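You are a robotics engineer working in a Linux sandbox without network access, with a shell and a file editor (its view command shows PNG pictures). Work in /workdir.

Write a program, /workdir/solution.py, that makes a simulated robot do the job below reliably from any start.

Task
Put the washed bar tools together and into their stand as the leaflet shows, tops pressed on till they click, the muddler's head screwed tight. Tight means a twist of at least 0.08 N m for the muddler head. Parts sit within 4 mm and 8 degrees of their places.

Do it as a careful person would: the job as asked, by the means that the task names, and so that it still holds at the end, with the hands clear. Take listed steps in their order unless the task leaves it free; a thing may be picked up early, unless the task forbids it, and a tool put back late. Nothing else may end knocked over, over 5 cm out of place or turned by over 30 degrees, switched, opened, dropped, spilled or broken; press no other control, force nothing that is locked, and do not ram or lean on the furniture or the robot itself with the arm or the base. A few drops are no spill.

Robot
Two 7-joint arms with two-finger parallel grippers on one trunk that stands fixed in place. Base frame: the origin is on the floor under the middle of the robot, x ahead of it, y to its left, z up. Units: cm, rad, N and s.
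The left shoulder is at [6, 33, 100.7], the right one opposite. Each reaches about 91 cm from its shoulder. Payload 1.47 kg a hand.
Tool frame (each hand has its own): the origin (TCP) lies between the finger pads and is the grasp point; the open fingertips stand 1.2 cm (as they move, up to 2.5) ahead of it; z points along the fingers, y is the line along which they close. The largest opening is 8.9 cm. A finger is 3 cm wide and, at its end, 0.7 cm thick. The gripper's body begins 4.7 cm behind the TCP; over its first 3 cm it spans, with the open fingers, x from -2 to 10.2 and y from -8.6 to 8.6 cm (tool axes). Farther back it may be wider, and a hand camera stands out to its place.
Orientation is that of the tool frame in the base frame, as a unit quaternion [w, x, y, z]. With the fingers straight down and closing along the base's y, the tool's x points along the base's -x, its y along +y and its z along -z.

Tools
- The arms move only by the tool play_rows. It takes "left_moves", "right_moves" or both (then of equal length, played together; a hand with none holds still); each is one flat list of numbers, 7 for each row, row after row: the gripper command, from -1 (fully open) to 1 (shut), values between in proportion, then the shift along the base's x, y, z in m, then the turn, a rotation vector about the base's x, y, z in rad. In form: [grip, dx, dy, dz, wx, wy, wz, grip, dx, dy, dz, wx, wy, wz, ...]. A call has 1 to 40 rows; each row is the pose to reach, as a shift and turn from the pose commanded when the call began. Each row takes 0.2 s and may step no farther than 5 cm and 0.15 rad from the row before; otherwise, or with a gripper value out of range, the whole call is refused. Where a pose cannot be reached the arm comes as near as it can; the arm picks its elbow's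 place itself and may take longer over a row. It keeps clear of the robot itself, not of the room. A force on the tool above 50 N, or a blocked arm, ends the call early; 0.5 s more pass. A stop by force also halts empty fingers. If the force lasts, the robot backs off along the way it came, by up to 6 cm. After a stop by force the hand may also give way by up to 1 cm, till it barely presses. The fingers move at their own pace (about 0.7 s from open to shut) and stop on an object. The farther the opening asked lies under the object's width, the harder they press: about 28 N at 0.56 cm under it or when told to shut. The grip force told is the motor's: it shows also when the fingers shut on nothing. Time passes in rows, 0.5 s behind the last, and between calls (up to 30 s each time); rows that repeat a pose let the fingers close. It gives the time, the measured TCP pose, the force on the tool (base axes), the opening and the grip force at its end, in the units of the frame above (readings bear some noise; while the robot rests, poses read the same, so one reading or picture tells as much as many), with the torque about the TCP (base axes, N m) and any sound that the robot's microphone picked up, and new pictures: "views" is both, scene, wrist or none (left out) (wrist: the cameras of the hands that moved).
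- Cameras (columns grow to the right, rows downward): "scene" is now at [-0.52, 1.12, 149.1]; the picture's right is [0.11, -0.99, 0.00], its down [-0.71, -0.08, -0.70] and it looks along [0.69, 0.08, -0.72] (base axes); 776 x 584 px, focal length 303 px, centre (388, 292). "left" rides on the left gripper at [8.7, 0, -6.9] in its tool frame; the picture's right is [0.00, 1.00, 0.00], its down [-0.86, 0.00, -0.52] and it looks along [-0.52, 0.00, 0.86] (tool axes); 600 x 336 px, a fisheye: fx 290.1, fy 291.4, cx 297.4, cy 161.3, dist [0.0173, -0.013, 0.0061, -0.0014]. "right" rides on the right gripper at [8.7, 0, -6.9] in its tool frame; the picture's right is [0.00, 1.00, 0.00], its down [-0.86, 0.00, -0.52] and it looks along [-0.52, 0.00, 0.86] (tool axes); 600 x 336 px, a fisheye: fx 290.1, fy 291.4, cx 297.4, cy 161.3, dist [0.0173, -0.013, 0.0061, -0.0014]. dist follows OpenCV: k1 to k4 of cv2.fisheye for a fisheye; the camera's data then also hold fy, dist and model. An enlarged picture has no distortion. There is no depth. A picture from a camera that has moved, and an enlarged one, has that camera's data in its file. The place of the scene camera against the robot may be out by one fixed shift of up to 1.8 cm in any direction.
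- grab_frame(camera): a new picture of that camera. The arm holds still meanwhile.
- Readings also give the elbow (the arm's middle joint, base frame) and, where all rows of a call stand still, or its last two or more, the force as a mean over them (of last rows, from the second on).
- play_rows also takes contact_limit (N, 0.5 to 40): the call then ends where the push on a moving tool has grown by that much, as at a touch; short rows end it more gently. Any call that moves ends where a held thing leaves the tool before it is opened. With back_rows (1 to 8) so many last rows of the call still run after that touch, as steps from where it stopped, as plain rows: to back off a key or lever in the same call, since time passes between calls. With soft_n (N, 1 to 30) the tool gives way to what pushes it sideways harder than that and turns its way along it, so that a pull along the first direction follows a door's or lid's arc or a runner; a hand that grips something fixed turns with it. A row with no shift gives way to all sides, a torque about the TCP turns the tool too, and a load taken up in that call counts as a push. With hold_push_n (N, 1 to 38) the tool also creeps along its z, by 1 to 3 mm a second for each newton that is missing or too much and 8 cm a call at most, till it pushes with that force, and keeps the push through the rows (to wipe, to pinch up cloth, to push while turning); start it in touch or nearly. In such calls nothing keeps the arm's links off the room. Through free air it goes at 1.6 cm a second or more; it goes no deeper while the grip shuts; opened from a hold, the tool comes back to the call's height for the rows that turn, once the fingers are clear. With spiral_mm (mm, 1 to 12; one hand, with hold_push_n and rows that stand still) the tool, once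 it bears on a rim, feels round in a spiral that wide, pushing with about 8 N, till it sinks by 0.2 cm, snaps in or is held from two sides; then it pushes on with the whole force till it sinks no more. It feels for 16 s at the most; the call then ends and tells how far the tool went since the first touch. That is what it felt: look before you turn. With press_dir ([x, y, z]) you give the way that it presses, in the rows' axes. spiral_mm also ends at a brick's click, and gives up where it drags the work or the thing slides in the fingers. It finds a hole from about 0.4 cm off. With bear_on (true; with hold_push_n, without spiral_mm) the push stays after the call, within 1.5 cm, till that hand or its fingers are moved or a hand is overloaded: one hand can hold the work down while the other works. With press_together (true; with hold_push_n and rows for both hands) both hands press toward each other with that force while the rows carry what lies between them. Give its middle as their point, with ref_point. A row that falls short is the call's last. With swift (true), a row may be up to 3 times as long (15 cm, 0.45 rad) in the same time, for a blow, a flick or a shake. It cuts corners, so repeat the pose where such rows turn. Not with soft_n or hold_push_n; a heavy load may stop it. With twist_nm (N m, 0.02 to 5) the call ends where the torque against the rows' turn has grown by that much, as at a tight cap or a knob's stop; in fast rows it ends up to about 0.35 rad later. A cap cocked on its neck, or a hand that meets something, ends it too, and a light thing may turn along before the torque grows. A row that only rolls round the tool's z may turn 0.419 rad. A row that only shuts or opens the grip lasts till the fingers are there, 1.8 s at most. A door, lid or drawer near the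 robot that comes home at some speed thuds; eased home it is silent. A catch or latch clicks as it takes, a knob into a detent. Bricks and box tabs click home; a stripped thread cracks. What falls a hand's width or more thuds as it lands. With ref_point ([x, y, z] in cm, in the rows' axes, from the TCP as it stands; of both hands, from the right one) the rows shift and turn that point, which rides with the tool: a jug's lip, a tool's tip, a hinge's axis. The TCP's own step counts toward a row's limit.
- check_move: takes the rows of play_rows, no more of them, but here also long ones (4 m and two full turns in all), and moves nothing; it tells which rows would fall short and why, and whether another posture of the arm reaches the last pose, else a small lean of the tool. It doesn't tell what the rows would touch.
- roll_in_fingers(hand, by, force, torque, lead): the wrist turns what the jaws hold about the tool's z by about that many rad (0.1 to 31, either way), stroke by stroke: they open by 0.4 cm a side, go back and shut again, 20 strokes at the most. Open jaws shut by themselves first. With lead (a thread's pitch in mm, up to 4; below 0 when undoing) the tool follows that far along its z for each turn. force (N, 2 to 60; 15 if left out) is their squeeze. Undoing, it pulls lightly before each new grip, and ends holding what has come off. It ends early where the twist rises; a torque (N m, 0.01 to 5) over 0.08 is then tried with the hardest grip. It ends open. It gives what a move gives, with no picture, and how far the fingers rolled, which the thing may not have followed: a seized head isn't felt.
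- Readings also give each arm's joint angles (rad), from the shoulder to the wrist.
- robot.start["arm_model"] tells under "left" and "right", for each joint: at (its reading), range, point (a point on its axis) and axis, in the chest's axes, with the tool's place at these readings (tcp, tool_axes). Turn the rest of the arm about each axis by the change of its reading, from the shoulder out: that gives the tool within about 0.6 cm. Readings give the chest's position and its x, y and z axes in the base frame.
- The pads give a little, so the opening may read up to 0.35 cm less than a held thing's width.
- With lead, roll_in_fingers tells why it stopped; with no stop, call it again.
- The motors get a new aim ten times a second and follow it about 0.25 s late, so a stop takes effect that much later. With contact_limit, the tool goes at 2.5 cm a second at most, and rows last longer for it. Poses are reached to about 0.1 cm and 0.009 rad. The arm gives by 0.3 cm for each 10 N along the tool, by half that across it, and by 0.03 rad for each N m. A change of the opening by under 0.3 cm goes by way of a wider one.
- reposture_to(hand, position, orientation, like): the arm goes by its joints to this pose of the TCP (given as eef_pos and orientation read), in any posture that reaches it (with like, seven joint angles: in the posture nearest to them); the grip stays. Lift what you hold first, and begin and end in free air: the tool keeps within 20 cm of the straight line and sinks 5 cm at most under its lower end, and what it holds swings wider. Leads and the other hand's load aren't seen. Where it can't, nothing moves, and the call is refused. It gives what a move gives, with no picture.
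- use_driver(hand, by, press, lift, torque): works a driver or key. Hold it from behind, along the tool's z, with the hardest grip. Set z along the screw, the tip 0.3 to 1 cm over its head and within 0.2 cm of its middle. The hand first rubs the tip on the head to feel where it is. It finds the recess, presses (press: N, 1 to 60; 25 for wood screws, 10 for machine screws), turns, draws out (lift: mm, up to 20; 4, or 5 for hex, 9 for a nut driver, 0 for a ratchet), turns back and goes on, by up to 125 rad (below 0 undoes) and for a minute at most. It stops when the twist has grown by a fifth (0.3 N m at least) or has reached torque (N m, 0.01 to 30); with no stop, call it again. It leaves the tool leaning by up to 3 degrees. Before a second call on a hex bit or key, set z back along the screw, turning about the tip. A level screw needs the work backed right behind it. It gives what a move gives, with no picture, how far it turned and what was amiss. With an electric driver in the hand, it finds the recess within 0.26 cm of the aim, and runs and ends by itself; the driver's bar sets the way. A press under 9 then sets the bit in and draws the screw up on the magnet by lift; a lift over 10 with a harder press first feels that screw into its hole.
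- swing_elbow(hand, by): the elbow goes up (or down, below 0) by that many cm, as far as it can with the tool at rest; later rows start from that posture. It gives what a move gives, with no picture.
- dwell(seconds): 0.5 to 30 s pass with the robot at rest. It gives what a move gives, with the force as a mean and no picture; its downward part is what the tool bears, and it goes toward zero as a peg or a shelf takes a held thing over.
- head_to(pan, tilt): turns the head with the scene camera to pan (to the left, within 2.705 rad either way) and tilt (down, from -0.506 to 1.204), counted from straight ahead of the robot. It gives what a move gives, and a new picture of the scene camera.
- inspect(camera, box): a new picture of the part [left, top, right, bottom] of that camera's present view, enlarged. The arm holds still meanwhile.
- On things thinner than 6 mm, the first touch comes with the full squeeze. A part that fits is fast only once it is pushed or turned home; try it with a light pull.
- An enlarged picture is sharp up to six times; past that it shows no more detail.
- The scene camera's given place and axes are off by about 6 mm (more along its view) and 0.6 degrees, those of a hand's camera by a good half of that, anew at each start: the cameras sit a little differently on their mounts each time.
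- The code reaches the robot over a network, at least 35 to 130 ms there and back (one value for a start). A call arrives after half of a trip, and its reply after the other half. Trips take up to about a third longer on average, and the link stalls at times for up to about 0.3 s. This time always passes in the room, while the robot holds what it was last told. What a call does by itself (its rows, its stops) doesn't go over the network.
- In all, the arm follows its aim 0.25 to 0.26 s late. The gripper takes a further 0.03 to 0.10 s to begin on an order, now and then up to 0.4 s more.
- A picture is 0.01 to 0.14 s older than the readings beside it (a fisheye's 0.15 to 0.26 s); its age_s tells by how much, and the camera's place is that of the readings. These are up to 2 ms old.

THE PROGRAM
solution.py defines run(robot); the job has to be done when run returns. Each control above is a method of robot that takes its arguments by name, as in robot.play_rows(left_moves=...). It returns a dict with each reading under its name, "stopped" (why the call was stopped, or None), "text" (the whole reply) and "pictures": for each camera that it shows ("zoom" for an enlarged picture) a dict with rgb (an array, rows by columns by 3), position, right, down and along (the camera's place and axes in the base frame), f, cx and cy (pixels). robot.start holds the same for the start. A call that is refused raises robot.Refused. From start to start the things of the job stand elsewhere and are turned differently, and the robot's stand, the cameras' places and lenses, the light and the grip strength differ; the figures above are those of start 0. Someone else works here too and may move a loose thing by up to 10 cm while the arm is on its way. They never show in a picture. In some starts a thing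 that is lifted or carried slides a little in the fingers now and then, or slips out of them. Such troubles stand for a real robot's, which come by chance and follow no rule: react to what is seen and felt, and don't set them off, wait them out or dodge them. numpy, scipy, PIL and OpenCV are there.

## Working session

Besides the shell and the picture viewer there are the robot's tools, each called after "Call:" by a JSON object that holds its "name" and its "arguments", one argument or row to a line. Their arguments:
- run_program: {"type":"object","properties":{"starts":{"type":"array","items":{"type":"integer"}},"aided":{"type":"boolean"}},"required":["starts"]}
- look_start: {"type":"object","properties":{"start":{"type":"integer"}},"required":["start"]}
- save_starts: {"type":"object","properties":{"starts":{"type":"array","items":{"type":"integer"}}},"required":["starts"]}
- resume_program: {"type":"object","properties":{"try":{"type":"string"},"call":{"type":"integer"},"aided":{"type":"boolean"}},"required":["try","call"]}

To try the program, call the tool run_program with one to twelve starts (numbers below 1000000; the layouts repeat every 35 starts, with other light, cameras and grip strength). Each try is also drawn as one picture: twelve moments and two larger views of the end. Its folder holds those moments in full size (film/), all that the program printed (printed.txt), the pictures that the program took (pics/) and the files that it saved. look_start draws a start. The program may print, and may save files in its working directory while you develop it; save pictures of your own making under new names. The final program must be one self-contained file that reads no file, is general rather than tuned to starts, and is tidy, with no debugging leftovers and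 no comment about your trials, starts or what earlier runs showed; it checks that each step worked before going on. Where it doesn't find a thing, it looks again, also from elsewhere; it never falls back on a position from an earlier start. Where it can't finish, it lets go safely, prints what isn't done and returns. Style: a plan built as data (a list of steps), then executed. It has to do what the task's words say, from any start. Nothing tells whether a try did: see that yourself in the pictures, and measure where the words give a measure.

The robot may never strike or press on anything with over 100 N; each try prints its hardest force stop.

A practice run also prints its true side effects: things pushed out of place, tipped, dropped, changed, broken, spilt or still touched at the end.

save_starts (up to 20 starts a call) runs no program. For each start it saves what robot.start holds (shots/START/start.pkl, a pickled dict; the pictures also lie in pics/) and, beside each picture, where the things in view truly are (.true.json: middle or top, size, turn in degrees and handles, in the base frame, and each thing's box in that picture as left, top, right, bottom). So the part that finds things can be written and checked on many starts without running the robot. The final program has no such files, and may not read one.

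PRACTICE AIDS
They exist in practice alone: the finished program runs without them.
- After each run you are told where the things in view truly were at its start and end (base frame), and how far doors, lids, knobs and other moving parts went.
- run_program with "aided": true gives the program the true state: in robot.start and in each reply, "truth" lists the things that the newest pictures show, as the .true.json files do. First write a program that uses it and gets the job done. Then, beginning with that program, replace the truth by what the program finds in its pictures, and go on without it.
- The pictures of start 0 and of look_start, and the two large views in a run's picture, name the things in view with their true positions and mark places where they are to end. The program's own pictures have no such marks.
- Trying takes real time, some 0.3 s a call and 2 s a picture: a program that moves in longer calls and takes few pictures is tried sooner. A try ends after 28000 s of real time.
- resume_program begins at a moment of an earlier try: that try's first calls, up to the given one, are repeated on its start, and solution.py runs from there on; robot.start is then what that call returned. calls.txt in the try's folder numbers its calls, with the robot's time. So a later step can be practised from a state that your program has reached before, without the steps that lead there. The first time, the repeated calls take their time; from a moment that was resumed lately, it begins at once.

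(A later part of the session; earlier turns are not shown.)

Call:
{"name": "run_program", "arguments": {
  "starts": [30,33,60,29,72,50],
  "aided": true
}}

```text
start 30: the program ran to its end; ended at 1205 s after 719 calls; force stops 0; side effects: none; picture: runs/026_start30/film.png
truly, at the start (base frame, cm): brass shaker body middle [53.6, 34.9, 84.9], turned 2.0 degrees; bitters bottle middle [39.8, 40.1, 84.8], turned 109.0 degrees; wooden muddler handle middle [53.3, 22.9, 86.9], turned -100.0 degrees; large thimble measure middle [41.3, 24.3, 83.3], turned -178.0 degrees; small thimble measure middle [43.0, -5.5, 82.7], turned -149.0 degrees; brass stirrer middle [57.2, -14.0, 89.9], turned -90.0 degrees; brass stirrer middle [57.2, -21.0, 89.9], turned -90.0 degrees; cocktail pick middle [51.7, -14.1, 85.1], turned -90.0 degrees; cocktail pick middle [46.3, -14.1, 85.1], turned -90.0 degrees; cocktail pick middle [51.7, -21.1, 85.1], turned -90.0 degrees; cocktail pick middle [46.3, -21.1, 85.1], turned -90.0 degrees; julep strainer middle [63.2, -17.5, 87.6], turned -90.0 degrees; lemon reamer middle [50.3, -29.0, 86.3], turned -48.0 degrees; brass strainer top middle [46.2, 32.8, 82.5], turned -85.0 degrees; brass shaker cap middle [41.8, 13.1, 81.0], turned 56.0 degrees; muddler head middle [48.0, 26.4, 81.3], turned 158.0 degrees
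truly, at the end (base frame, cm): brass shaker body middle [59.6, 14.1, 85.7], turned -21.0 degrees; bitters bottle middle [56.1, 6.8, 85.6], turned 40.0 degrees; wooden muddler handle middle [56.1, 0.5, 87.7], turned -90.0 degrees; large thimble measure middle [51.0, 15.0, 84.1], turned 157.0 degrees; small thimble measure middle [50.4, 9.9, 83.5], turned -45.0 degrees; brass stirrer middle [62.1, 0.0, 90.1], turned -88.0 degrees; brass stirrer middle [62.1, -5.4, 90.1], turned -89.0 degrees; cocktail pick middle [49.9, -2.6, 85.3], turned -14.0 degrees; cocktail pick middle [50.1, 4.8, 85.3], turned -72.0 degrees; cocktail pick middle [49.9, -6.1, 85.3], turned -10.0 degrees; cocktail pick middle [49.9, 1.0, 85.3], turned -65.0 degrees; julep strainer middle [62.2, 6.8, 87.8], turned -90.0 degrees; lemon reamer middle [56.2, -5.4, 87.1], turned -80.0 degrees; brass strainer top middle [59.6, 14.1, 92.3], turned -179.0 degrees; brass shaker cap middle [59.6, 14.1, 94.5], turned 96.0 degrees; muddler head middle [56.1, 0.5, 94.7], turned 107.0 degrees
#92 the top is not where it was
#719 all done

start 33: the program ran to its end; ended at 1220 s after 707 calls; force stops 0; side effects: none; picture: runs/026_start33/film.png
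truly, at the start (base frame, cm): brass shaker body middle [46.7, 17.1, 84.9], turned 164.0 degrees; bitters bottle middle [72.8, 37.9, 84.8], turned 179.0 degrees; wooden muddler handle middle [56.9, 23.1, 86.9], turned -84.0 degrees; large thimble measure middle [64.7, 21.8, 83.3], turned 117.0 degrees; small thimble measure middle [53.2, -26.3, 82.7], turned 28.0 degrees; brass stirrer middle [62.2, -14.0, 89.9], turned -90.0 degrees; brass stirrer middle [62.2, -21.0, 89.9], turned -90.0 degrees; cocktail pick middle [56.7, -14.1, 85.1], turned -90.0 degrees; cocktail pick middle [51.3, -14.1, 85.1], turned -90.0 degrees; cocktail pick middle [56.7, -21.1, 85.1], turned -90.0 degrees; cocktail pick middle [51.3, -21.1, 85.1], turned -90.0 degrees; julep strainer middle [68.2, -17.5, 87.6], turned -90.0 degrees; lemon reamer middle [70.6, -29.0, 86.3], turned 104.0 degrees; brass strainer top middle [59.8, 32.7, 82.5], turned -138.0 degrees; brass shaker cap middle [50.9, 25.4, 81.0], turned 87.0 degrees; muddler head middle [46.1, 3.9, 81.3], turned 67.0 degrees
truly, at the end (base frame, cm): brass shaker body middle [64.6, 13.9, 85.7], turned 167.0 degrees; bitters bottle middle [61.3, 6.8, 85.6], turned 179.0 degrees; wooden muddler handle middle [61.1, 0.5, 87.7], turned -97.0 degrees; large thimble measure middle [56.0, 15.0, 84.1], turned 105.0 degrees; small thimble measure middle [55.4, 9.8, 83.5], turned 4.0 degrees; brass stirrer middle [67.1, 0.0, 90.1], turned -91.0 degrees; brass stirrer middle [67.2, -5.4, 90.1], turned -89.0 degrees; cocktail pick middle [54.8, -2.5, 85.3], turned -48.0 degrees; cocktail pick middle [54.8, 4.9, 85.3], turned -59.0 degrees; cocktail pick middle [55.1, -6.2, 85.3], turned -12.0 degrees; cocktail pick middle [54.9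, 1.1, 85.3], turned -67.0 degrees; julep strainer middle [67.1, 6.8, 87.8], turned -91.0 degrees; lemon reamer middle [61.1, -5.4, 87.1], turned 97.0 degrees; brass strainer top middle [64.6, 13.9, 92.3], turned -156.0 degrees; brass shaker cap middle [64.6, 13.9, 94.5], turned 33.0 degrees; muddler head middle [61.1, 0.5, 94.7], turned 71.0 degrees
#707 all done

start 60: the program ran to its end; ended at 1628 s after 916 calls; force stops 0; side effects: bt lid on the floor; picture: runs/026_start60/film.png
truly, at the start (base frame, cm): brass shaker body middle [56.2, 30.2, 84.9], turned -89.0 degrees; bitters bottle middle [81.6, 33.8, 84.8], turned 80.0 degrees; wooden muddler handle middle [65.7, 24.1, 86.9], turned -58.0 degrees; large thimble measure middle [63.3, 30.3, 83.3], turned 141.0 degrees; small thimble measure middle [57.7, 7.4, 82.7], turned -167.0 degrees; brass stirrer middle [72.2, -14.0, 89.9], turned -90.0 degrees; brass stirrer middle [72.2, -21.0, 89.9], turned -90.0 degrees; cocktail pick middle [66.7, -14.1, 85.1], turned -90.0 degrees; cocktail pick middle [61.3, -14.1, 85.1], turned -90.0 degrees; cocktail pick middle [66.7, -21.1, 85.1], turned -90.0 degrees; cocktail pick middle [61.3, -21.1, 85.1], turned -90.0 degrees; julep strainer middle [78.2, -17.5, 87.6], turned -90.0 degrees; lemon reamer middle [66.3, -28.3, 86.3], turned 68.0 degrees; brass strainer top middle [73.4, 32.1, 82.5], turned 119.0 degrees; brass shaker cap middle [54.9, 21.0, 81.0], turned -22.0 degrees; muddler head middle [58.5, -7.4, 81.3], turned 108.0 degrees
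truly, at the end (base frame, cm): brass shaker body middle [74.5, 13.8, 85.7], turned -90.0 degrees; bitters bottle middle [71.1, 6.6, 85.6], turned 72.0 degrees; wooden muddler handle middle [71.1, 0.2, 87.7], turned -67.0 degrees; large thimble measure middle [66.1, 15.0, 84.1], turned 124.0 degrees; small thimble measure middle [65.4, 9.7, 83.5], turned -80.0 degrees; brass stirrer middle [77.2, -0.4, 90.2], turned -91.0 degrees; brass stirrer middle [77.2, -5.5, 90.1], turned -92.0 degrees; cocktail pick middle [65.1, -2.4, 85.3], turned -49.0 degrees; cocktail pick middle [64.8, 4.6, 85.3], turned -74.0 degrees; cocktail pick middle [65.1, -6.2, 85.3], turned 6.0 degrees; cocktail pick middle [64.8, 1.0, 85.3], turned -40.0 degrees; julep strainer middle [77.2, 6.7, 87.8], turned -90.0 degrees; lemon reamer middle [71.2, -5.4, 87.1], turned 41.0 degrees; brass strainer top middle [74.5, 13.8, 92.3], turned 105.0 degrees; brass shaker cap middle [32.8, 17.5, 1.0], turned -22.0 degrees; muddler head middle [71.1, 0.2, 94.7], turned 148.0 degrees
#90 no longer in place: red syrup
#142 the cap left the fingers
#212 no grip on the cap keeps clear of the other things
#624 no grip on the cap keeps clear of the other things
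#801 the pick 4 left the fingers
#892 no grip on the cap keeps clear of the other things
#904 no grip on the cap keeps clear of the other things
#916 not done: press_on cap

start 29: the program ran to its end; ended at 1351 s after 773 calls; force stops 0; side effects: none; picture: runs/026_start29/film.png
truly, at the start (base frame, cm): brass shaker body middle [88.0, 40.0, 84.9], turned 152.0 degrees; bitters bottle middle [66.2, 37.3, 84.8], turned -143.0 degrees; wooden muddler handle middle [63.0, 27.7, 86.9], turned -119.0 degrees; large thimble measure middle [55.7, 19.7, 83.3], turned -146.0 degrees; small thimble measure middle [76.3, 30.7, 82.7], turned 116.0 degrees; brass stirrer middle [71.8, -10.7, 89.9], turned -90.0 degrees; brass stirrer middle [71.8, -17.7, 89.9], turned -90.0 degrees; cocktail pick middle [66.3, -10.7, 85.1], turned -90.0 degrees; cocktail pick middle [60.9, -10.7, 85.1], turned -90.0 degrees; cocktail pick middle [66.3, -17.7, 85.1], turned -90.0 degrees; cocktail pick middle [60.9, -17.7, 85.1], turned -90.0 degrees; julep strainer middle [77.8, -14.2, 87.6], turned -90.0 degrees; lemon reamer middle [61.0, -25.6, 86.3], turned -2.0 degrees; brass strainer top middle [57.3, 44.5, 82.5], turned -179.0 degrees; brass shaker cap middle [54.6, 35.3, 81.0], turned 101.0 degrees; muddler head middle [55.5, 13.2, 81.3], turned 7.0 degrees
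truly, at the end (base frame, cm): brass shaker body middle [74.5, 18.9, 85.7], turned 151.0 degrees; bitters bottle middle [71.1, 11.9, 85.6], turned -151.0 degrees; wooden muddler handle middle [71.1, 5.5, 87.7], turned 165.0 degrees; large thimble measure middle [66.0, 20.0, 84.1], turned -126.0 degrees; small thimble measure middle [65.4, 14.8, 83.5], turned 174.0 degrees; brass stirrer middle [77.2, 5.0, 90.1], turned -90.0 degrees; brass stirrer middle [77.1, -0.4, 90.1], turned -91.0 degrees; cocktail pick middle [65.1, 2.7, 85.3], turned -78.0 degrees; cocktail pick middle [64.8, 9.7, 85.3], turned -63.0 degrees; cocktail pick middle [64.9, -0.9, 85.3], turned -74.0 degrees; cocktail pick middle [65.2, 6.4, 85.3], turned -85.0 degrees; julep strainer middle [82.7, 1.2, 80.6], turned -174.0 degrees; lemon reamer middle [71.2, -0.4, 87.1], turned 1.0 degrees; brass strainer top middle [74.5, 18.9, 92.3], turned 141.0 degrees; brass shaker cap middle [74.5, 18.9, 94.5], turned 101.0 degrees; muddler head middle [71.1, 5.5, 94.7], turned -97.0 degrees
#202 the julep left the fingers
#217 no grip on the julep keeps clear of the other things
#533 no grip on the julep keeps clear of the other things
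#749 no grip on the julep keeps clear of the other things
#761 no grip on the julep keeps clear of the other things
#773 not done: put julep

start 72: the program ran to its end; ended at 1272 s after 726 calls; force stops 0; side effects: none; picture: runs/026_start72/film.png
truly, at the start (base frame, cm): brass shaker body middle [73.4, 35.6, 84.9], turned -123.0 degrees; bitters bottle middle [82.1, 39.9, 84.8], turned 151.0 degrees; wooden muddler handle middle [59.8, 23.3, 86.9], turned -79.0 degrees; large thimble measure middle [66.3, 26.2, 83.3], turned -35.0 degrees; small thimble measure middle [60.6, 29.3, 82.7], turned 26.0 degrees; brass stirrer middle [66.6, -15.1, 89.9], turned -93.0 degrees; brass stirrer middle [66.2, -22.1, 89.9], turned -93.0 degrees; cocktail pick middle [61.1, -14.9, 85.1], turned -93.0 degrees; cocktail pick middle [55.7, -14.6, 85.1], turned -93.0 degrees; cocktail pick middle [60.8, -21.9, 85.1], turned -93.0 degrees; cocktail pick middle [55.4, -21.6, 85.1], turned -93.0 degrees; julep strainer middle [72.4, -18.9, 87.6], turned -93.0 degrees; lemon reamer middle [61.2, -30.2, 86.3], turned -103.0 degrees; brass strainer top middle [50.3, 39.2, 82.5], turned -56.0 degrees; brass shaker cap middle [50.8, 16.9, 81.0], turned -110.0 degrees; muddler head middle [50.9, 10.3, 81.3], turned -42.0 degrees
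truly, at the end (base frame, cm): brass shaker body middle [69.5, 14.0, 85.7], turned -142.0 degrees; bitters bottle middle [66.1, 6.8, 85.6], turned 123.0 degrees; wooden muddler handle middle [66.1, 0.4, 87.7], turned -85.0 degrees; large thimble measure middle [61.0, 15.0, 84.1], turned -46.0 degrees; small thimble measure middle [60.3, 9.8, 83.5], turned 81.0 degrees; brass stirrer middle [72.2, 0.0, 90.1], turned -88.0 degrees; brass stirrer middle [72.3, -5.4, 90.1], turned -89.0 degrees; cocktail pick middle [59.9, -2.6, 85.3], turned -35.0 degrees; cocktail pick middle [59.8, 4.8, 85.3], turned -61.0 degrees; cocktail pick middle [60.0, -5.8, 85.3], turned -14.0 degrees; cocktail pick middle [59.8, 1.0, 85.3], turned -70.0 degrees; julep strainer middle [72.2, 6.9, 87.8], turned -90.0 degrees; lemon reamer middle [66.2, -5.3, 87.1], turned -111.0 degrees; brass strainer top middle [69.5, 14.0, 92.3], turned -80.0 degrees; brass shaker cap middle [69.5, 14.0, 94.5], turned -122.0 degrees; muddler head middle [66.1, 0.4, 94.7], turned -41.0 degrees
#726 all done

start 50: the program ran to its end; ended at 1430 s after 844 calls; force stops 0; side effects: none; picture: runs/026_start50/film.png
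truly, at the start (base frame, cm): brass shaker body middle [58.0, 26.2, 84.9], turned -92.0 degrees; bitters bottle middle [66.5, 37.8, 84.8], turned -111.0 degrees; wooden muddler handle middle [51.0, 23.2, 86.9], turned -89.0 degrees; large thimble measure middle [42.3, -4.2, 83.3], turned -92.0 degrees; small thimble measure middle [39.5, 14.4, 82.7], turned 56.0 degrees; brass stirrer middle [55.7, -13.2, 89.9], turned -96.0 degrees; brass stirrer middle [55.1, -20.2, 89.9], turned -96.0 degrees; cocktail pick middle [50.3, -12.8, 85.1], turned -96.0 degrees; cocktail pick middle [44.9, -12.3, 85.1], turned -96.0 degrees; cocktail pick middle [49.6, -19.8, 85.1], turned -96.0 degrees; cocktail pick middle [44.2, -19.2, 85.1], turned -96.0 degrees; julep strainer middle [61.4, -17.3, 87.6], turned -96.0 degrees; lemon reamer middle [58.6, -27.5, 86.3], turned 127.0 degrees; brass strainer top middle [55.6, 35.9, 82.5], turned -53.0 degrees; brass shaker cap middle [40.3, 26.4, 81.0], turned -122.0 degrees; muddler head middle [48.1, 35.9, 81.3], turned -168.0 degrees
truly, at the end (base frame, cm): brass shaker body middle [59.6, 13.9, 85.7], turned -50.0 degrees; bitters bottle middle [56.1, 6.7, 85.6], turned -112.0 degrees; wooden muddler handle middle [56.1, 0.4, 87.7], turned -96.0 degrees; large thimble measure middle [51.1, 15.1, 84.1], turned -69.0 degrees; small thimble measure middle [50.4, 9.8, 83.5], turned 170.0 degrees; brass stirrer middle [62.2, 0.1, 90.1], turned -88.0 degrees; brass stirrer middle [62.1, -5.4, 90.1], turned -89.0 degrees; cocktail pick middle [49.8, -2.5, 85.3], turned -72.0 degrees; cocktail pick middle [50.1, 4.9, 85.3], turned -69.0 degrees; cocktail pick middle [50.2, -5.9, 85.3], turned -35.0 degrees; cocktail pick middle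 [49.8, 1.4, 85.3], turned -79.0 degrees; julep strainer middle [62.2, 6.8, 87.8], turned -90.0 degrees; lemon reamer middle [56.1, -5.5, 87.1], turned 137.0 degrees; brass strainer top middle [59.6, 13.9, 92.3], turned -104.0 degrees; brass shaker cap middle [59.6, 13.9, 94.5], turned -129.0 degrees; muddler head middle [56.1, 0.4, 94.7], turned 138.0 degrees
#59 the body is not where it was
#308 reposture_to was refused: it found no way there; nothing moved
#343 reposture_to was refused: it found no way there; nothing moved
#842 all done
```

```bash
cd /workdir; awk '{print $3}' /tmp/fall2_new.txt | sort | uniq -c; grep -n "" runs/026_start60/trace.txt | sed -n '/press_on cap/,+28p' | head -50 | cut -c1-260; echo; sed -n '/put julep/,+22p' runs/026_start29/trace.txt | head -30 | cut -c1-260
```

```text
     59 NONE
      1 goal
      3 stop
48:#128 t209 ===== press_on cap
49:#128 t209 transfer cap left p25 h-14 r1.6 o4.9 z80.6 e0.0 -> left p25 h-16 r1.6 o4.9 z94.0 e0.0 (0s)
50:#135 t224 confirm cap [54.97 20.91 80.00] tilt 0.0 yaw 0 score 0.78 TRUE d[ 0.07 -0.09  0.05] yaw 68.0 {'tilt': 0} stand [71.21  6.78] (2s)
51:#140 t230 close_on cap gap 3.15 of 3.14 F[-0.6  0.6  0.1] (1s)
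52:#142 t236    play_rows left {'contact_limit': 4} ['heard: thud'] stopped in row 4 (left hand): the held thing left the tool; the commanded pose is now the  [57.15, 19.14, 90.42] F [-0.5, 0.5, 0.4] T [0.01, -0.03, 0.0] g 0.0
53:#142 t236 PRINT the cap left the fingers
54:#157 t260 fit_fallen cap at [71.3 15.9 82.5] views 3: [66.09 15.03 82.46] tilt 8.4 yaw -2 score 0.54 (6s)
55:#168 t284 fit_fallen cap at [83.7 11.1 82.5] views 3: [79.26 10.20 83.94] tilt 87.3 yaw -179 score 0.22 (6s)
56:#179 t306 fit_fallen cap at [57.2 19.1 82.5] views 3: [59.52 10.20 80.25] tilt 4.6 yaw -0 score 0.02 (5s)
57:#179 t306 hunt cap None  (72s)
58:#179 t306 identify [('cap', 'None', False)] (1s)
59:#190 t331 fit_fallen cap at [71.3 15.9 82.5] views 3: [65.93 14.84 82.46] tilt 9.3 yaw -37 score 0.53 (5s)
60:#201 t354 fit_fallen cap at [83.7 11.1 82.5] views 3: [90.31 15.58 85.70] tilt 100.1 yaw -234 score 0.23 (5s)
61:#212 t378 fit_fallen cap at [57.2 19.1 82.5] views 3: [59.49 10.20 80.23] tilt 4.4 yaw -0 score 0.02 (5s)
62:#212 t378 hunt cap [65.93 14.84 82.46] tilt 9.3 yaw -37 TRUE d[33.08 -2.5  82.49] yaw 68.0 {'tilt': 0} (69s)
63:#212 t378 ===== press_on cap
64:#212 t378 transfer cap NONE (0s)
65:#212 t378 transfer cap NONE (0s)
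66:#212 t378 rescue cap [65.93 14.84 82.46] tilt 9.3 yaw -37 NONE (10s)
67:#212 t378 rescue cap [65.93 14.84 82.46] tilt 9.3 yaw -37 NONE (8s)
68:#212 t378 PRINT no grip on the cap keeps clear of the other things
69:#214 t378 ===== put stirrer 2
70:#214 t378 transfer stirrer 2 right p33 h5 r1.6 o2.3 z90.0 e0.0 -> right p33 h0 r1.6 o1.7 z90.2 e0.0 (0s)
71:#221 t411 confirm stirrer 2 [72.19 -20.96 80.60] tilt 0.1 yaw 0 score 0.78 TRUE d[-0.01  0.06  0.05] yaw 0.0 {'tilt': 0} stand [71.21  6.78] (2s)
72:#226 t417 close_on stirrer 2 gap 0.62 of 0.54 F[-0.4 -0.4  0.3] (1s)
73:#232 t434 in hand stirrer 2 [77.31 -5.33 86.56] tilt 0.1 yaw 0 moved [ 0.06  0.05 -0.  ] score 0.83 n4 TRUE d[0.   0.06 0.01] yaw -1.0 {'tilt': 0}
74:#236 t442    play_rows right {'contact_limit': 3} [] stopped in row 27 (right hand): the force on the tool changed by as much as was asked; the [76.69, -5.52, 93.05] F [0.3, -0.7, 1.0] T [-0.03, -0.01, 0.03] g 0.62
75:#236 t442 lower stirrer 2 True short 0.01 off [0.11 0.02] (6s)
76:#241 t449 confirm stirrer 2 [77.21 -5.38 80.80] tilt 0.3 yaw -2 score 0.84 TRUE d[-0.06  0.05  0.05] yaw -2.0 {'tilt': 0} stand [71.22  6.85] (2s)
184:#624 t1109 ===== press_on cap
185:#624 t1109 transfer cap NONE (1s)
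186:#624 t1109 transfer cap NONE (0s)
187:#624 t1109 rescue cap [65.93 14.84 82.46] tilt 9.3 yaw -37 NONE (11s)
188:#624 t1109 rescue cap [65.93 14.84 82.46] tilt 9.3 yaw -37 NONE (10s)
189:#624 t1109 PRINT no grip on the cap keeps clear of the other things
190:#626 t1109 ===== put large thimble
191:#626 t1109 transfer large thimble left p20 h-3 r1.6 o5.2 z84.2 e0.0 -> left p20 h-17 r0.7 o5.2 z85.5 e0.5 (2s)
192:#633 t1144 confirm large thimble [63.37 30.19 80.00] tilt 0.0 yaw 0 score 0.67 TRUE d[ 0.07 -0.11  0.  ] yaw 231.0 {'tilt': 0} stand [71.21  6.78] (2s)
193:#638 t1150 close_on large thimble gap 3.36 of 3.40 F[-0.3 -0.3 -0.5] (1s)
194:#644 t1164 in hand large thimble [65.99 14.87 86.41] tilt 0.3 yaw -14 moved [ 0.01 -0.08  0.  ] score 0.79 n2 TRUE d[ 0.08 -0.04  0.01] yaw 216.0 {'tilt': 0}
195:#650 t1172 lower large thimble True short 1.05 off [0.05 0.05] (3s)
196:#654 t1175 confirm large thimble [66.09 14.90 80.80] tilt 0.3 yaw -14 score 0.83 TRUE d[ 0.  -0.1 -0. ] yaw 214.0 {'tilt': 0} stand [71.24  6.63] (2s)
197:#658 t1180 ===== put small thimble
198:#658 t1180 transfer small thimble left p40 h-26 r1.6 o4.4 z82.2 e0.0 -> left p40 h54 r1.1 o4.4 z84.5 e1.5 (1s)
199:#665 t1195 confirm small thimble [57.71 7.32 80.00] tilt 0.0 yaw 0 score 0.95 TRUE d[ 0.01 -0.08  0.  ] yaw -77.0 {'tilt': 0} stand [71.21  6.78] (2s)
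200:#670 t1200 close_on small thimble gap 2.56 of 2.60 F[ 0.3 -0.7  0.4] (1s)
201:#676 t1210 in hand small thimble [65.33 9.68 86.40] tilt 0.4 yaw 80 moved [-0.03 -0.11  0.01] score 0.84 n2 TRUE d[ 0.05 -0.11  0.  ] yaw 4.0 {'tilt': 0}
202:#683 t1219 lower small thimble True short 1.51 off [-0.02 -0.04] (3s)
203:#687 t1222 confirm small thimble [65.43 9.60 80.80] tilt 0.1 yaw 80 score 0.99 TRUE d[ 0.03 -0.1   0.  ] yaw 10.0 {'tilt': 0} stand [71.2   6.67] (1s)
204:#691 t1231 ===== put pick 1

#188 t333 ===== put julep
#188 t333 transfer julep right p46 h48 r1.2 o2.9 z84.4 e0.0 -> right p46 h48 r1.5 o2.3 z84.6 e0.0 (1s)
#195 t347 confirm julep [77.78 -14.19 80.60] tilt 0.1 yaw -0 score 0.71 TRUE d[-0.02  0.03 -0.01] yaw 0.0 {'tilt': 0} stand [71.25 11.82] (3s)
#200 t354 close_on julep gap 1.13 of 1.14 F[0.6 0.7 0. ] (1s)
#202 t371    play_rows right {'contact_limit': 4} ['heard: thud'] stopped in row 17 (right hand): the held thing left the tool; the commanded pose is now th [74.18, 4.15, 101.64] F [0.8, 1.5, 0.3] T [-0.03, -0.01, 0.0] g 0.0
#202 t371 PRINT the julep left the fingers
#217 t397 fit_fallen julep at [80.   1.2 82.5] views 3: [83.41 -5.81 80.56] tilt 90.0 yaw -84 score 0.85 (8s)
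#217 t397 hunt julep [83.41 -5.81 80.56] tilt 90.0 yaw -84 TRUE d[-0.01 -0.06 -0.04] yaw -84.0 {'tilt': 90} (27s)
#217 t397 ===== put julep
#217 t397 transfer julep NONE (0s)
#217 t397 transfer julep NONE (0s)
#217 t397 rescue julep [83.41 -5.81 80.56] tilt 90.0 yaw -84 NONE (4s)
#217 t397 rescue julep [83.41 -5.81 80.56] tilt 90.0 yaw -84 NONE (4s)
#217 t397 PRINT no grip on the julep keeps clear of the other things
#219 t397 ===== put stirrer 1
#219 t397 transfer stirrer 1 right p40 h2 r1.6 o2.3 z90.0 e0.0 -> right p40 h-0 r1.6 o2.3 z90.2 e0.0 (1s)
#226 t423 confirm stirrer 1 [71.70 -10.64 80.60] tilt 0.4 yaw -1 score 0.69 TRUE d[-0.03  0.06  0.05] yaw 0.0 {'tilt': 0} stand [71.25 11.82] (3s)
#231 t430 close_on stirrer 1 gap 0.60 of 0.54 F[-0.9 -0.1  0. ] (1s)
#237 t444 in hand stirrer 1 [77.47 5.13 86.37] tilt 0.8 yaw -1 moved [0.15 0.1  0.  ] score 0.68 n40 TRUE d[0.07 0.05 0.02] yaw 0.0 {'tilt': 1}
#241 t456    play_rows right {'contact_limit': 3} [] stopped in row 28 (right hand): the force on the tool changed by as much as was asked; the [76.36, 4.99, 92.96] F [0.2, -1.5, 1.1] T [-0.02, -0.03, 0.0] g 0.6
#241 t456 lower stirrer 1 True short -0.01 off [-0.04  0.04] (6s)
#246 t462 confirm stirrer 1 [77.11 5.00 80.80] tilt 0.2 yaw 0 score 0.74 TRUE d[-0.05 -0.01  0.05] yaw 0.0 {'tilt': 0} stand [71.26 11.87] (2s)
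#250 t468 ===== put reamer
#533 t954 ===== put julep
#533 t954 transfer julep NONE (0s)
#533 t954 transfer julep NONE (0s)
#533 t954 rescue julep [83.41 -5.81 80.56] tilt 90.0 yaw -84 NONE (4s)
#533 t954 rescue julep [83.41 -5.81 80.56] tilt 90.0 yaw -84 NONE (5s)
#533 t954 PRINT no grip on the julep keeps clear of the other things
#535 t954 ===== put large thimble
```

View /workdir/runs/026_start29/film.png

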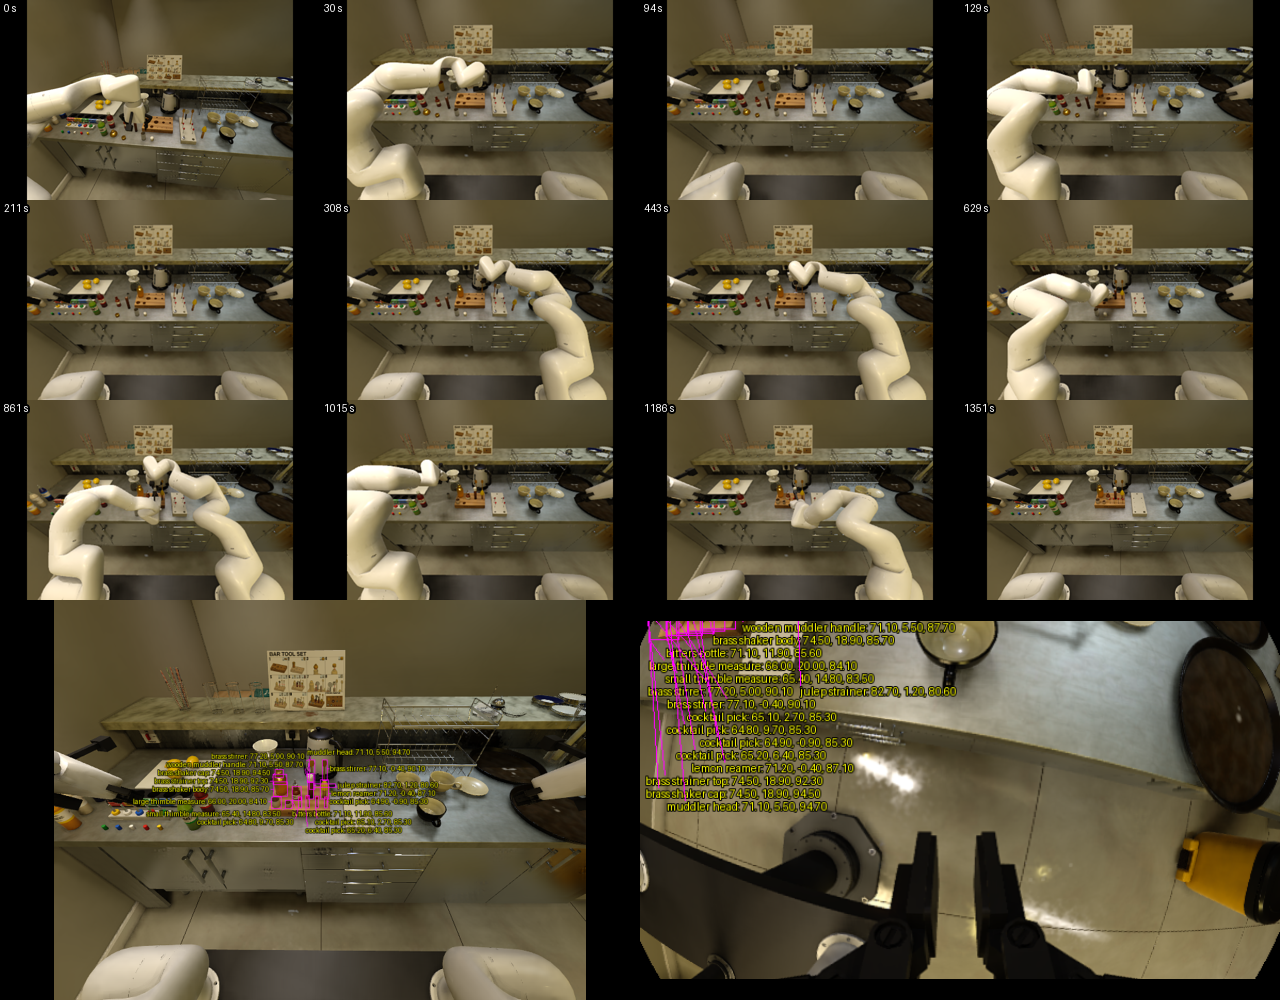

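```bash
cd /workdir; for f in runs/0{1[2-9],2}*/printed.txt; do d=$(dirname $f); n=$(grep -c "left the fingers" $f); if [ $n -gt 0 ]; then echo "$(basename $d) | $(grep 'left the fingers' $f | sed 's/.*the \(.*\) left the fingers/\1/' | tr '\n' ',') | $(tail -1 $f | cut -c1-80)"; fi; done; ls runs | wc -l; cat dev/rp.py | head -60
```

```text
013_start1 | body, | #2025 not done: put body, press_on top, press_on cap
015_start10 | top, | #705 not done: press_on top, press_on cap
015_start12 | body, | #660 not done: put body, press_on top, press_on cap, put handle, put head, screw
015_start17 | top, | #755 all done
016_start0 | body,top,cap, | #288 not done: press_on cap
016_start2 | body, | 
016_start3 | body,top, | #312 not done: press_on top, press_on cap
016_start4 | body, | 
016_start5 | top,cap, | #228 not done: press_on cap
016_start6 | body,top,cap, | #251 all done
016_start7 | body,top, | 
016_start8 | body,top, | 
017_start10 | reamer,bottle,pourer, | #290 all done
017_start11 | stirrer 2, | 
017_start12 | stirrer 2,julep, | 
017_start13 | body,top, | #481 not done: press_on top, press_on cap
017_start14 | small thimble,pick 1,pick 2, | #533 not done: put pick 1
017_start15 | handle,large thimble, | #736 not done: put handle, put head, screw head
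017_start16 | reamer,bottle,pourer,pourer, | 
017_start17 | body,top, | #369 not done: press_on top, press_on cap
017_start18 | handle,head,large thimble, | #561 all done
017_start9 | small thimble,pick 1,pick 2, | #273 not done: put pick 1, put pick 2
018_start2 | body, | #252 all done
018_start36 | body,top, | #260 all done
018_start38 | top,cap, | #216 all done
018_start4 | top, | #211 not done: press_on top
018_start40 | body, | #170 all done
018_start45 | top,cap, | #241 all done
018_start47 | body, | #842 not done: put body, press_on top
018_start52 | top, | #187 not done: press_on top
018_start54 | body,top, | #347 all done
018_start8 | top,cap, | #272 all done
019_start10 | bottle, | #739 all done
019_start17 | cap, | #2521 not done: press_on cap
020_start17 | top,reamer, | #1072 not done: put reamer
020_start50 | small thimble, | #713 not done: screw head
021_start50 | small thimble, | #874 all done
021_start72 | bottle, | #780 all done
021_start78 | bottle, | #731 all done
022_start29 | pick 4, | not done: put pick 4
024_start33 | large thimble,small thimble,pick 1, | not done: put small thimble, put pick 1
024_start60 | reamer,small thimble, | not done: put stirrer 2, put small thimble
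025_start50 | pourer, | #647 all done
026_start29 | julep, | #773 not done: put julep
026_start60 | cap,pick 4, | #916 not done: press_on cap
148
from lib import *
import os
class Rec:
    """Replays a logged try: job.link.call returns the recorded replies."""
    class Refused(Exception): pass
    def __init__(s,run):
        s.dir=f'/workdir/runs/{run}'; d=pickle.load(open(s.dir+'/log.pkl','rb')); s.log=d['log']; s.end=d['end']; s.file=dict(zip([0]+s.pics(),sorted({int(f.split('_')[0]) for f in os.listdir(s.dir+'/pics')}))) if os.path.isdir(s.dir+'/pics') and len(os.listdir(s.dir+'/pics'))>50 else None; s.start=s.withpics(d['start'],0); s.n=0
        s.job=Job(s); s.w=s.job.world
        n=[i for i,e in enumerate(s.log) if e['name']=='head_to'][0]+1; s.at(n-1); s.job.eyes.turn_head(0,0)
    def withpics(s,r,n):
        r=dict(r); r['pictures']={c:dict(p,rgb=cv2.imread(f'{s.dir}/pics/{s.file[n]:03d}_{c}.png')[...,::-1].copy() if s.file else np.full((584,776,3) if c=='scene' else (336,600,3),99,np.uint8)) for c,p in r['pictures'].items()}; return r
    def __getattr__(s,name):
        def f(**k):
            e=s.log[s.n]; s.n+=1; assert e['name']==name,(s.n,e['name'],name); return s.withpics(e['reply'],s.n)
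        return f
    def at(s,n):
        """State just before call n+1."""
        s.n=n; j=s.job; sn=s.log[n]['snap'] if n<len(s.log) else s.end; P=lambda p:p and Pose(*p)
        for k,p in sn['things'].items(): j.world[k].pose=P(p)
        for k,p in sn['mounts'].items(): j.eyes.cameras[k].mount=P(p)
        for h in j.hands:
            l,ho,aim=sn['hands'][h.name]; h.load=l and j.world[l]; h.hold=P(ho); h.aim=P(aim)
        j.link.readings=next((e['reply'] for e in s.log[:n][::-1] if 'left_eef_pos' in e['reply']),s.start)
        return j
    def view(s,n):
        """The view of call n (state must be set by at())."""
        e=s.log[n-1]; r=s.withpics(e['reply'],n); old=s.job.link.readings
        s.job.link.readings=next((e['reply'] for e in s.log[:n][::-1] if 'left_eef_pos' in e['reply']),s.start)
        v=s.job.eyes._view(e['args'].get('camera','scene'),list(r['pictures'].values())[0]); s.job.link.readings=old; v.truth=r.get('truth'); v.n=n; return v
    def pics(s): return [i+1 for i,e in enumerate(s.log) if e['reply']['pictures']]
def sup(v,t,others,n=300,pad=1.25,pose=None):
    pose=pose or t.pose; uv=v.project(pose.apply(t.shape.skin)); uv=np.clip(uv,-20,v.size+20); c=(uv.min(0)+uv.max(0))/2; h=(uv.max(0)-uv.min(0)).max()/2*pad+3; sc=n/2/h
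    M=np.array([[sc,0,n/2-sc*c[0]],[0,sc,n/2-sc*c[1]]]); im=cv2.warpAffine(gam(np.clip(v.rgb,0,255),.7),M,(n,n),flags=cv2.INTER_CUBIC)
    o=[x for x in others if x is not t]; s=v.support(t.shape,pose,o)
    for u,a in zip(v.outline(t.shape,pose,o)[1]*sc+M[:,2],s): cv2.circle(im,(int(u[0]*16),int(u[1]*16)),12,(0,255,0) if a>.4 else (255,0,255),-1,cv2.LINE_AA,4)
    cv=v.colour_votes(t.shape,pose,o)
    cv2.putText(im,'%s #%s e%.2f n%d c%d/%d'%(t.name,getattr(v,'n',''),s.mean() if len(s) else 0,len(s),cv.sum(),cv.size),(2,12),0,.42,(255,255,0)); return im
```

```bash
cd /workdir; grep -h -B3 -A6 "held thing left" runs/0{1[2-9],2}*/trace.txt | grep -E "close_on|held thing|hunt|transfer" | cut -c1-250 | sed 's/the commanded pose is now[a-z ]*//; s/stopped in //; s/play_rows//' | head -80
```

```text
#51 t65 transfer body left p30 h1 r1.6 o7.4 -> left p30 h-3 r1.6 o7.4 (1s)
#63 t112 close_on body gap 5.61 of 5.64 F[0.1 0.7 0.3] (3s)
#65 t116     left {} [] row 8 (left hand): the held thing left the tool; [61.62, 29.7, 95.84] F [0.4, -0.1, 0.6] T [0.02, 0.01, 0.02] g 0.02
#84 t137 transfer top left p25 h-10 r1.6 o4.3 -> left p25 h-15 r1.6 o4.3 (0s)
#96 t156 close_on top gap 2.53 of 2.54 F[ 0.  -0.3  0. ] (1s)
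#98 t161     left {} ['heard: thud'] row 15 (left hand): the held thing left the tool; [63.62, 17.48, 101.38] F [1.3, -0.5, -1.3] T [0.0, 0.0, 0.0] g 0.0
#102 t165 transfer top NONE (1s)
#102 t165 transfer top NONE (1s)
#102 t165 transfer top NONE (1s)
#51 t66 transfer body left p30 h-3 r1.6 o7.4 -> left p30 h-15 r1.6 o7.4 (1s)
#64 t116 close_on body gap 5.47 of 5.64 F[ 0.5 -0.8  0.4] (2s)
#68 t122     left {} [] row 1 (left hand): the held thing left the tool; [73.91, 13.04, 93.77] F [-0.1, 0.7, 0.0] T [0.01, 0.03, 0.0] g 0.0
#100 t198 transfer stirrer 2 right p40 h-15 r1.2 o2.3 -> right p40 h-15 r1.4 o1.7 (3s)
#80 t140 transfer top left p25 h-24 r1.6 o4.3 -> left p25 h-32 r1.6 o4.3 (0s)
#93 t160 close_on top gap 2.57 of 2.54 F[-0.1  0.   0.4] (2s)
#95 t165     left {} [] row 8 (left hand): the held thing left the tool; [45.14, 12.14, 97.75] F [-0.8, -1.0, 0.1] T [0.08, -0.01, 0.04] g 0.02
#99 t169 transfer top left p25 h-22 r1.6 o4.3 -> left p25 h-32 r1.6 o4.3 (1s)
#112 t193 close_on top gap 2.52 of 2.54 F[-0.3  0.1  0.1] (1s)
#63 t112 close_on body gap 5.54 of 5.66 F[ 0.5  0.2 -0.5] (3s)
#67 t125     left {'contact_limit': 4} [] row 2 (left hand): the held thing left the tool; [70.36, 11.45, 94.87] F [0.9, 0.1, 1.1] T [-0.03, 0.04, -0.02] g 0.0
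#82 t152 hunt body [68.47 7.73 84.13] tilt 59.6 yaw -135 TRUE d[ 0.01 -0.04  0.01] yaw 37.0 {'tilt': 59} (63s)
#82 t152 transfer body NONE (0s)
#82 t152 transfer body NONE (0s)
#285 t614 close_on pourer gap 0.60 of 0.62 F[ 0.   1.  -0.2] (2s)
#287 t624     left {'contact_limit': 4} ['heard: thud, thud'] row 15 (left hand): the held thing left the tool; [47.34, -3.98, 97.38] F [0.6, 0.6, -0.5] T [0.01, -0.01, -0.06] g 0.0
#326 t712 hunt pourer None  (191s)
#311 t555 transfer bottle left p30 h-7 r1.6 o4.0 -> left p30 h-7 r1.6 o3.4 (0s)
#323 t572 close_on bottle gap 2.06 of 2.16 F[ 0.6  0.1 -0.6] (2s)
#324 t575     left {'contact_limit': 10} [] row 8 (left hand): the held thing left the tool; [71.85, 24.76, 93.72] F [0.8, 0.8, -0.4] T [-0.01, 0.0, -0.01] g 0.02
#341 t602 hunt bottle [72.26 24.85 80.00] tilt 0.0 yaw 0 TRUE d[-0.04  0.15  0.  ] yaw 9.0 {'tilt': 0} (41s)
#341 t602 transfer bottle left p30 h-7 r1.6 o4.0 -> left p30 h-7 r1.6 o3.4 (0s)
#113 t200 transfer cap left p25 h-6 r1.6 o4.9 -> left p25 h-32 r1.6 o4.9 (0s)
#127 t223 close_on cap gap 3.20 of 3.14 F[-0.1  0.6 -0.8] (1s)
#129 t229     left {'contact_limit': 4} [] row 4 (left hand): the held thing left the tool; [42.78, 6.63, 93.2] F [-0.2, 0.2, -0.3] T [0.01, 0.03, 0.05] g 0.0
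#170 t312 hunt cap None  (142s)
#86 t154 transfer top left p25 h-24 r1.6 o4.3 -> left p25 h-32 r1.6 o4.3 (1s)
#100 t176 close_on top gap 2.57 of 2.54 F[-0.8  0.   0. ] (2s)
#101 t178     left {'contact_limit': 10} [] row 8 (left hand): the held thing left the tool; [44.96, 15.8, 89.48] F [0.1, -1.2, 0.3] T [0.0, -0.01, 0.0] g 0.0
#120 t210 hunt top [44.65 15.68 80.00] tilt 0.0 yaw 0 TRUE d[-0.05 -0.02  0.05] yaw 28.0 {'tilt': 0} (48s)
#120 t210 transfer top left p25 h-24 r1.6 o4.3 -> left p25 h-32 r1.6 o4.3 (1s)
#489 t861 transfer small thimble left p40 h-44 r1.6 o4.4 -> left p40 h62 r1.3 o3.8 (1s)
#502 t880 close_on small thimble gap 2.57 of 2.60 F[ 0.3 -0.7  0. ] (2s)
#504 t886     left {'contact_limit': 4} [] row 9 (left hand): the held thing left the tool; [43.87, 12.22, 89.97] F [1.1, -1.1, 0.1] T [0.02, 0.01, -0.02] g 0.01
#521 t917 hunt small thimble [42.33 13.44 81.30] tilt 90.0 yaw -221 TRUE d[ 0.    0.02 -0.  ] yaw 139.0 {'tilt': 90} (55s)
#521 t917 transfer small thimble NONE (0s)
#521 t917 transfer small thimble NONE (0s)
#678 t1235 transfer small thimble left p40 h-44 r1.6 o4.4 -> left p40 h62 r1.3 o3.8 (0s)
#690 t1252 close_on small thimble gap 2.55 of 2.60 F[-0.2 -1.1  0.4] (1s)
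#692 t1256     left {'contact_limit': 4} [] row 6 (left hand): the held thing left the tool; [41.33, 13.72, 89.73] F [0.1, 0.8, 0.4] T [0.02, 0.02, -0.04] g 0.01
#709 t1285 hunt small thimble [39.43 15.73 81.30] tilt 90.0 yaw -246 TRUE d[ 0.05  0.01 -0.  ] yaw 114.0 {'tilt': 90} (25s)
#709 t1285 transfer small thimble NONE (0s)
#347 t562 transfer bottle left p30 h5 r1.6 o4.0 -> left p30 h-9 r1.6 o3.4 (1s)
#360 t581 close_on bottle gap 2.07 of 2.16 F[ 1.  -0.5  0.4] (1s)
#361 t584     left {'contact_limit': 10} [] row 8 (left hand): the held thing left the tool; [81.78, 39.81, 93.56] F [-0.5, 1.1, 0.7] T [-0.04, -0.02, -0.03] g 0.0
#378 t610 hunt bottle [82.03 39.83 80.00] tilt 0.0 yaw 0 TRUE d[ 0.03 -0.07  0.  ] yaw 236.0 {'tilt': 0} (20s)
#378 t610 transfer bottle left p30 h5 r1.6 o4.0 -> left p30 h-9 r1.6 o3.4 (1s)
#315 t521 transfer bottle left p30 h-15 r1.6 o4.0 -> left p30 h-15 r1.6 o4.0 (0s)
#327 t538 close_on bottle gap 2.11 of 2.16 F[-0.4  0.5  0.2] (1s)
#329 t542     left {'contact_limit': 4} [] row 3 (left hand): the held thing left the tool; [62.95, 17.17, 97.39] F [0.4, -0.2, -0.3] T [0.0, -0.03, 0.01] g 0.01
#344 t567 hunt bottle [63.12 16.29 80.00] tilt 0.0 yaw 0 TRUE d[-0.08 -0.01  0.  ] yaw -55.0 {'tilt': 0} (21s)
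#344 t567 transfer bottle left p30 h-61 r1.6 o4.0 -> left p30 h-15 r1.6 o4.0 (0s)
#188 t333 transfer julep right p46 h48 r1.2 o2.9 z84.4 e0.0 -> right p46 h48 r1.5 o2.3 z84.6 e0.0 (1s)
#200 t354 close_on julep gap 1.13 of 1.14 F[0.6 0.7 0. ] (1s)
#202 t371     right {'contact_limit': 4} ['heard: thud'] row 17 (right hand): the held thing left the tool; [74.18, 4.15, 101.64] F [0.8, 1.5, 0.3] T [-0.03, -0.01, 0.0] g 0.0
#217 t397 hunt julep [83.41 -5.81 80.56] tilt 90.0 yaw -84 TRUE d[-0.01 -0.06 -0.04] yaw -84.0 {'tilt': 90} (27s)
#217 t397 transfer julep NONE (0s)
#217 t397 transfer julep NONE (0s)
#128 t209 transfer cap left p25 h-14 r1.6 o4.9 z80.6 e0.0 -> left p25 h-16 r1.6 o4.9 z94.0 e0.0 (0s)
#140 t230 close_on cap gap 3.15 of 3.14 F[-0.6  0.6  0.1] (1s)
#142 t236     left {'contact_limit': 4} ['heard: thud'] row 4 (left hand): the held thing left the tool; [57.15, 19.14, 90.42] F [-0.5, 0.5, 0.4] T [0.01, -0.03, 0.0] g 0.0
#179 t306 hunt cap None  (72s)
#787 t1393 transfer pick 4 right p59 h9 r1.5 o2.1 z84.1 e0.0 -> right p58 h25 r1.5 o1.5 z84.3 e0.0 (0s)
#799 t1411 close_on pick 4 gap 0.37 of 0.34 F[-1.1  0.8 -0.5] (1s)
#801 t1418     right {'contact_limit': 4} [] row 5 (right hand): the held thing left the tool; [64.29, -14.93, 92.91] F [-0.5, 0.5, 0.5] T [0.01, -0.02, 0.0] g 0.01
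#816 t1445 hunt pick 4 [66.55 -17.85 83.94] tilt 86.6 yaw -171 TRUE d[-0.01 -0.05  0.  ] yaw 10.0 {'tilt': 87} (24s)
#816 t1445 transfer pick 4 NONE (0s)
```

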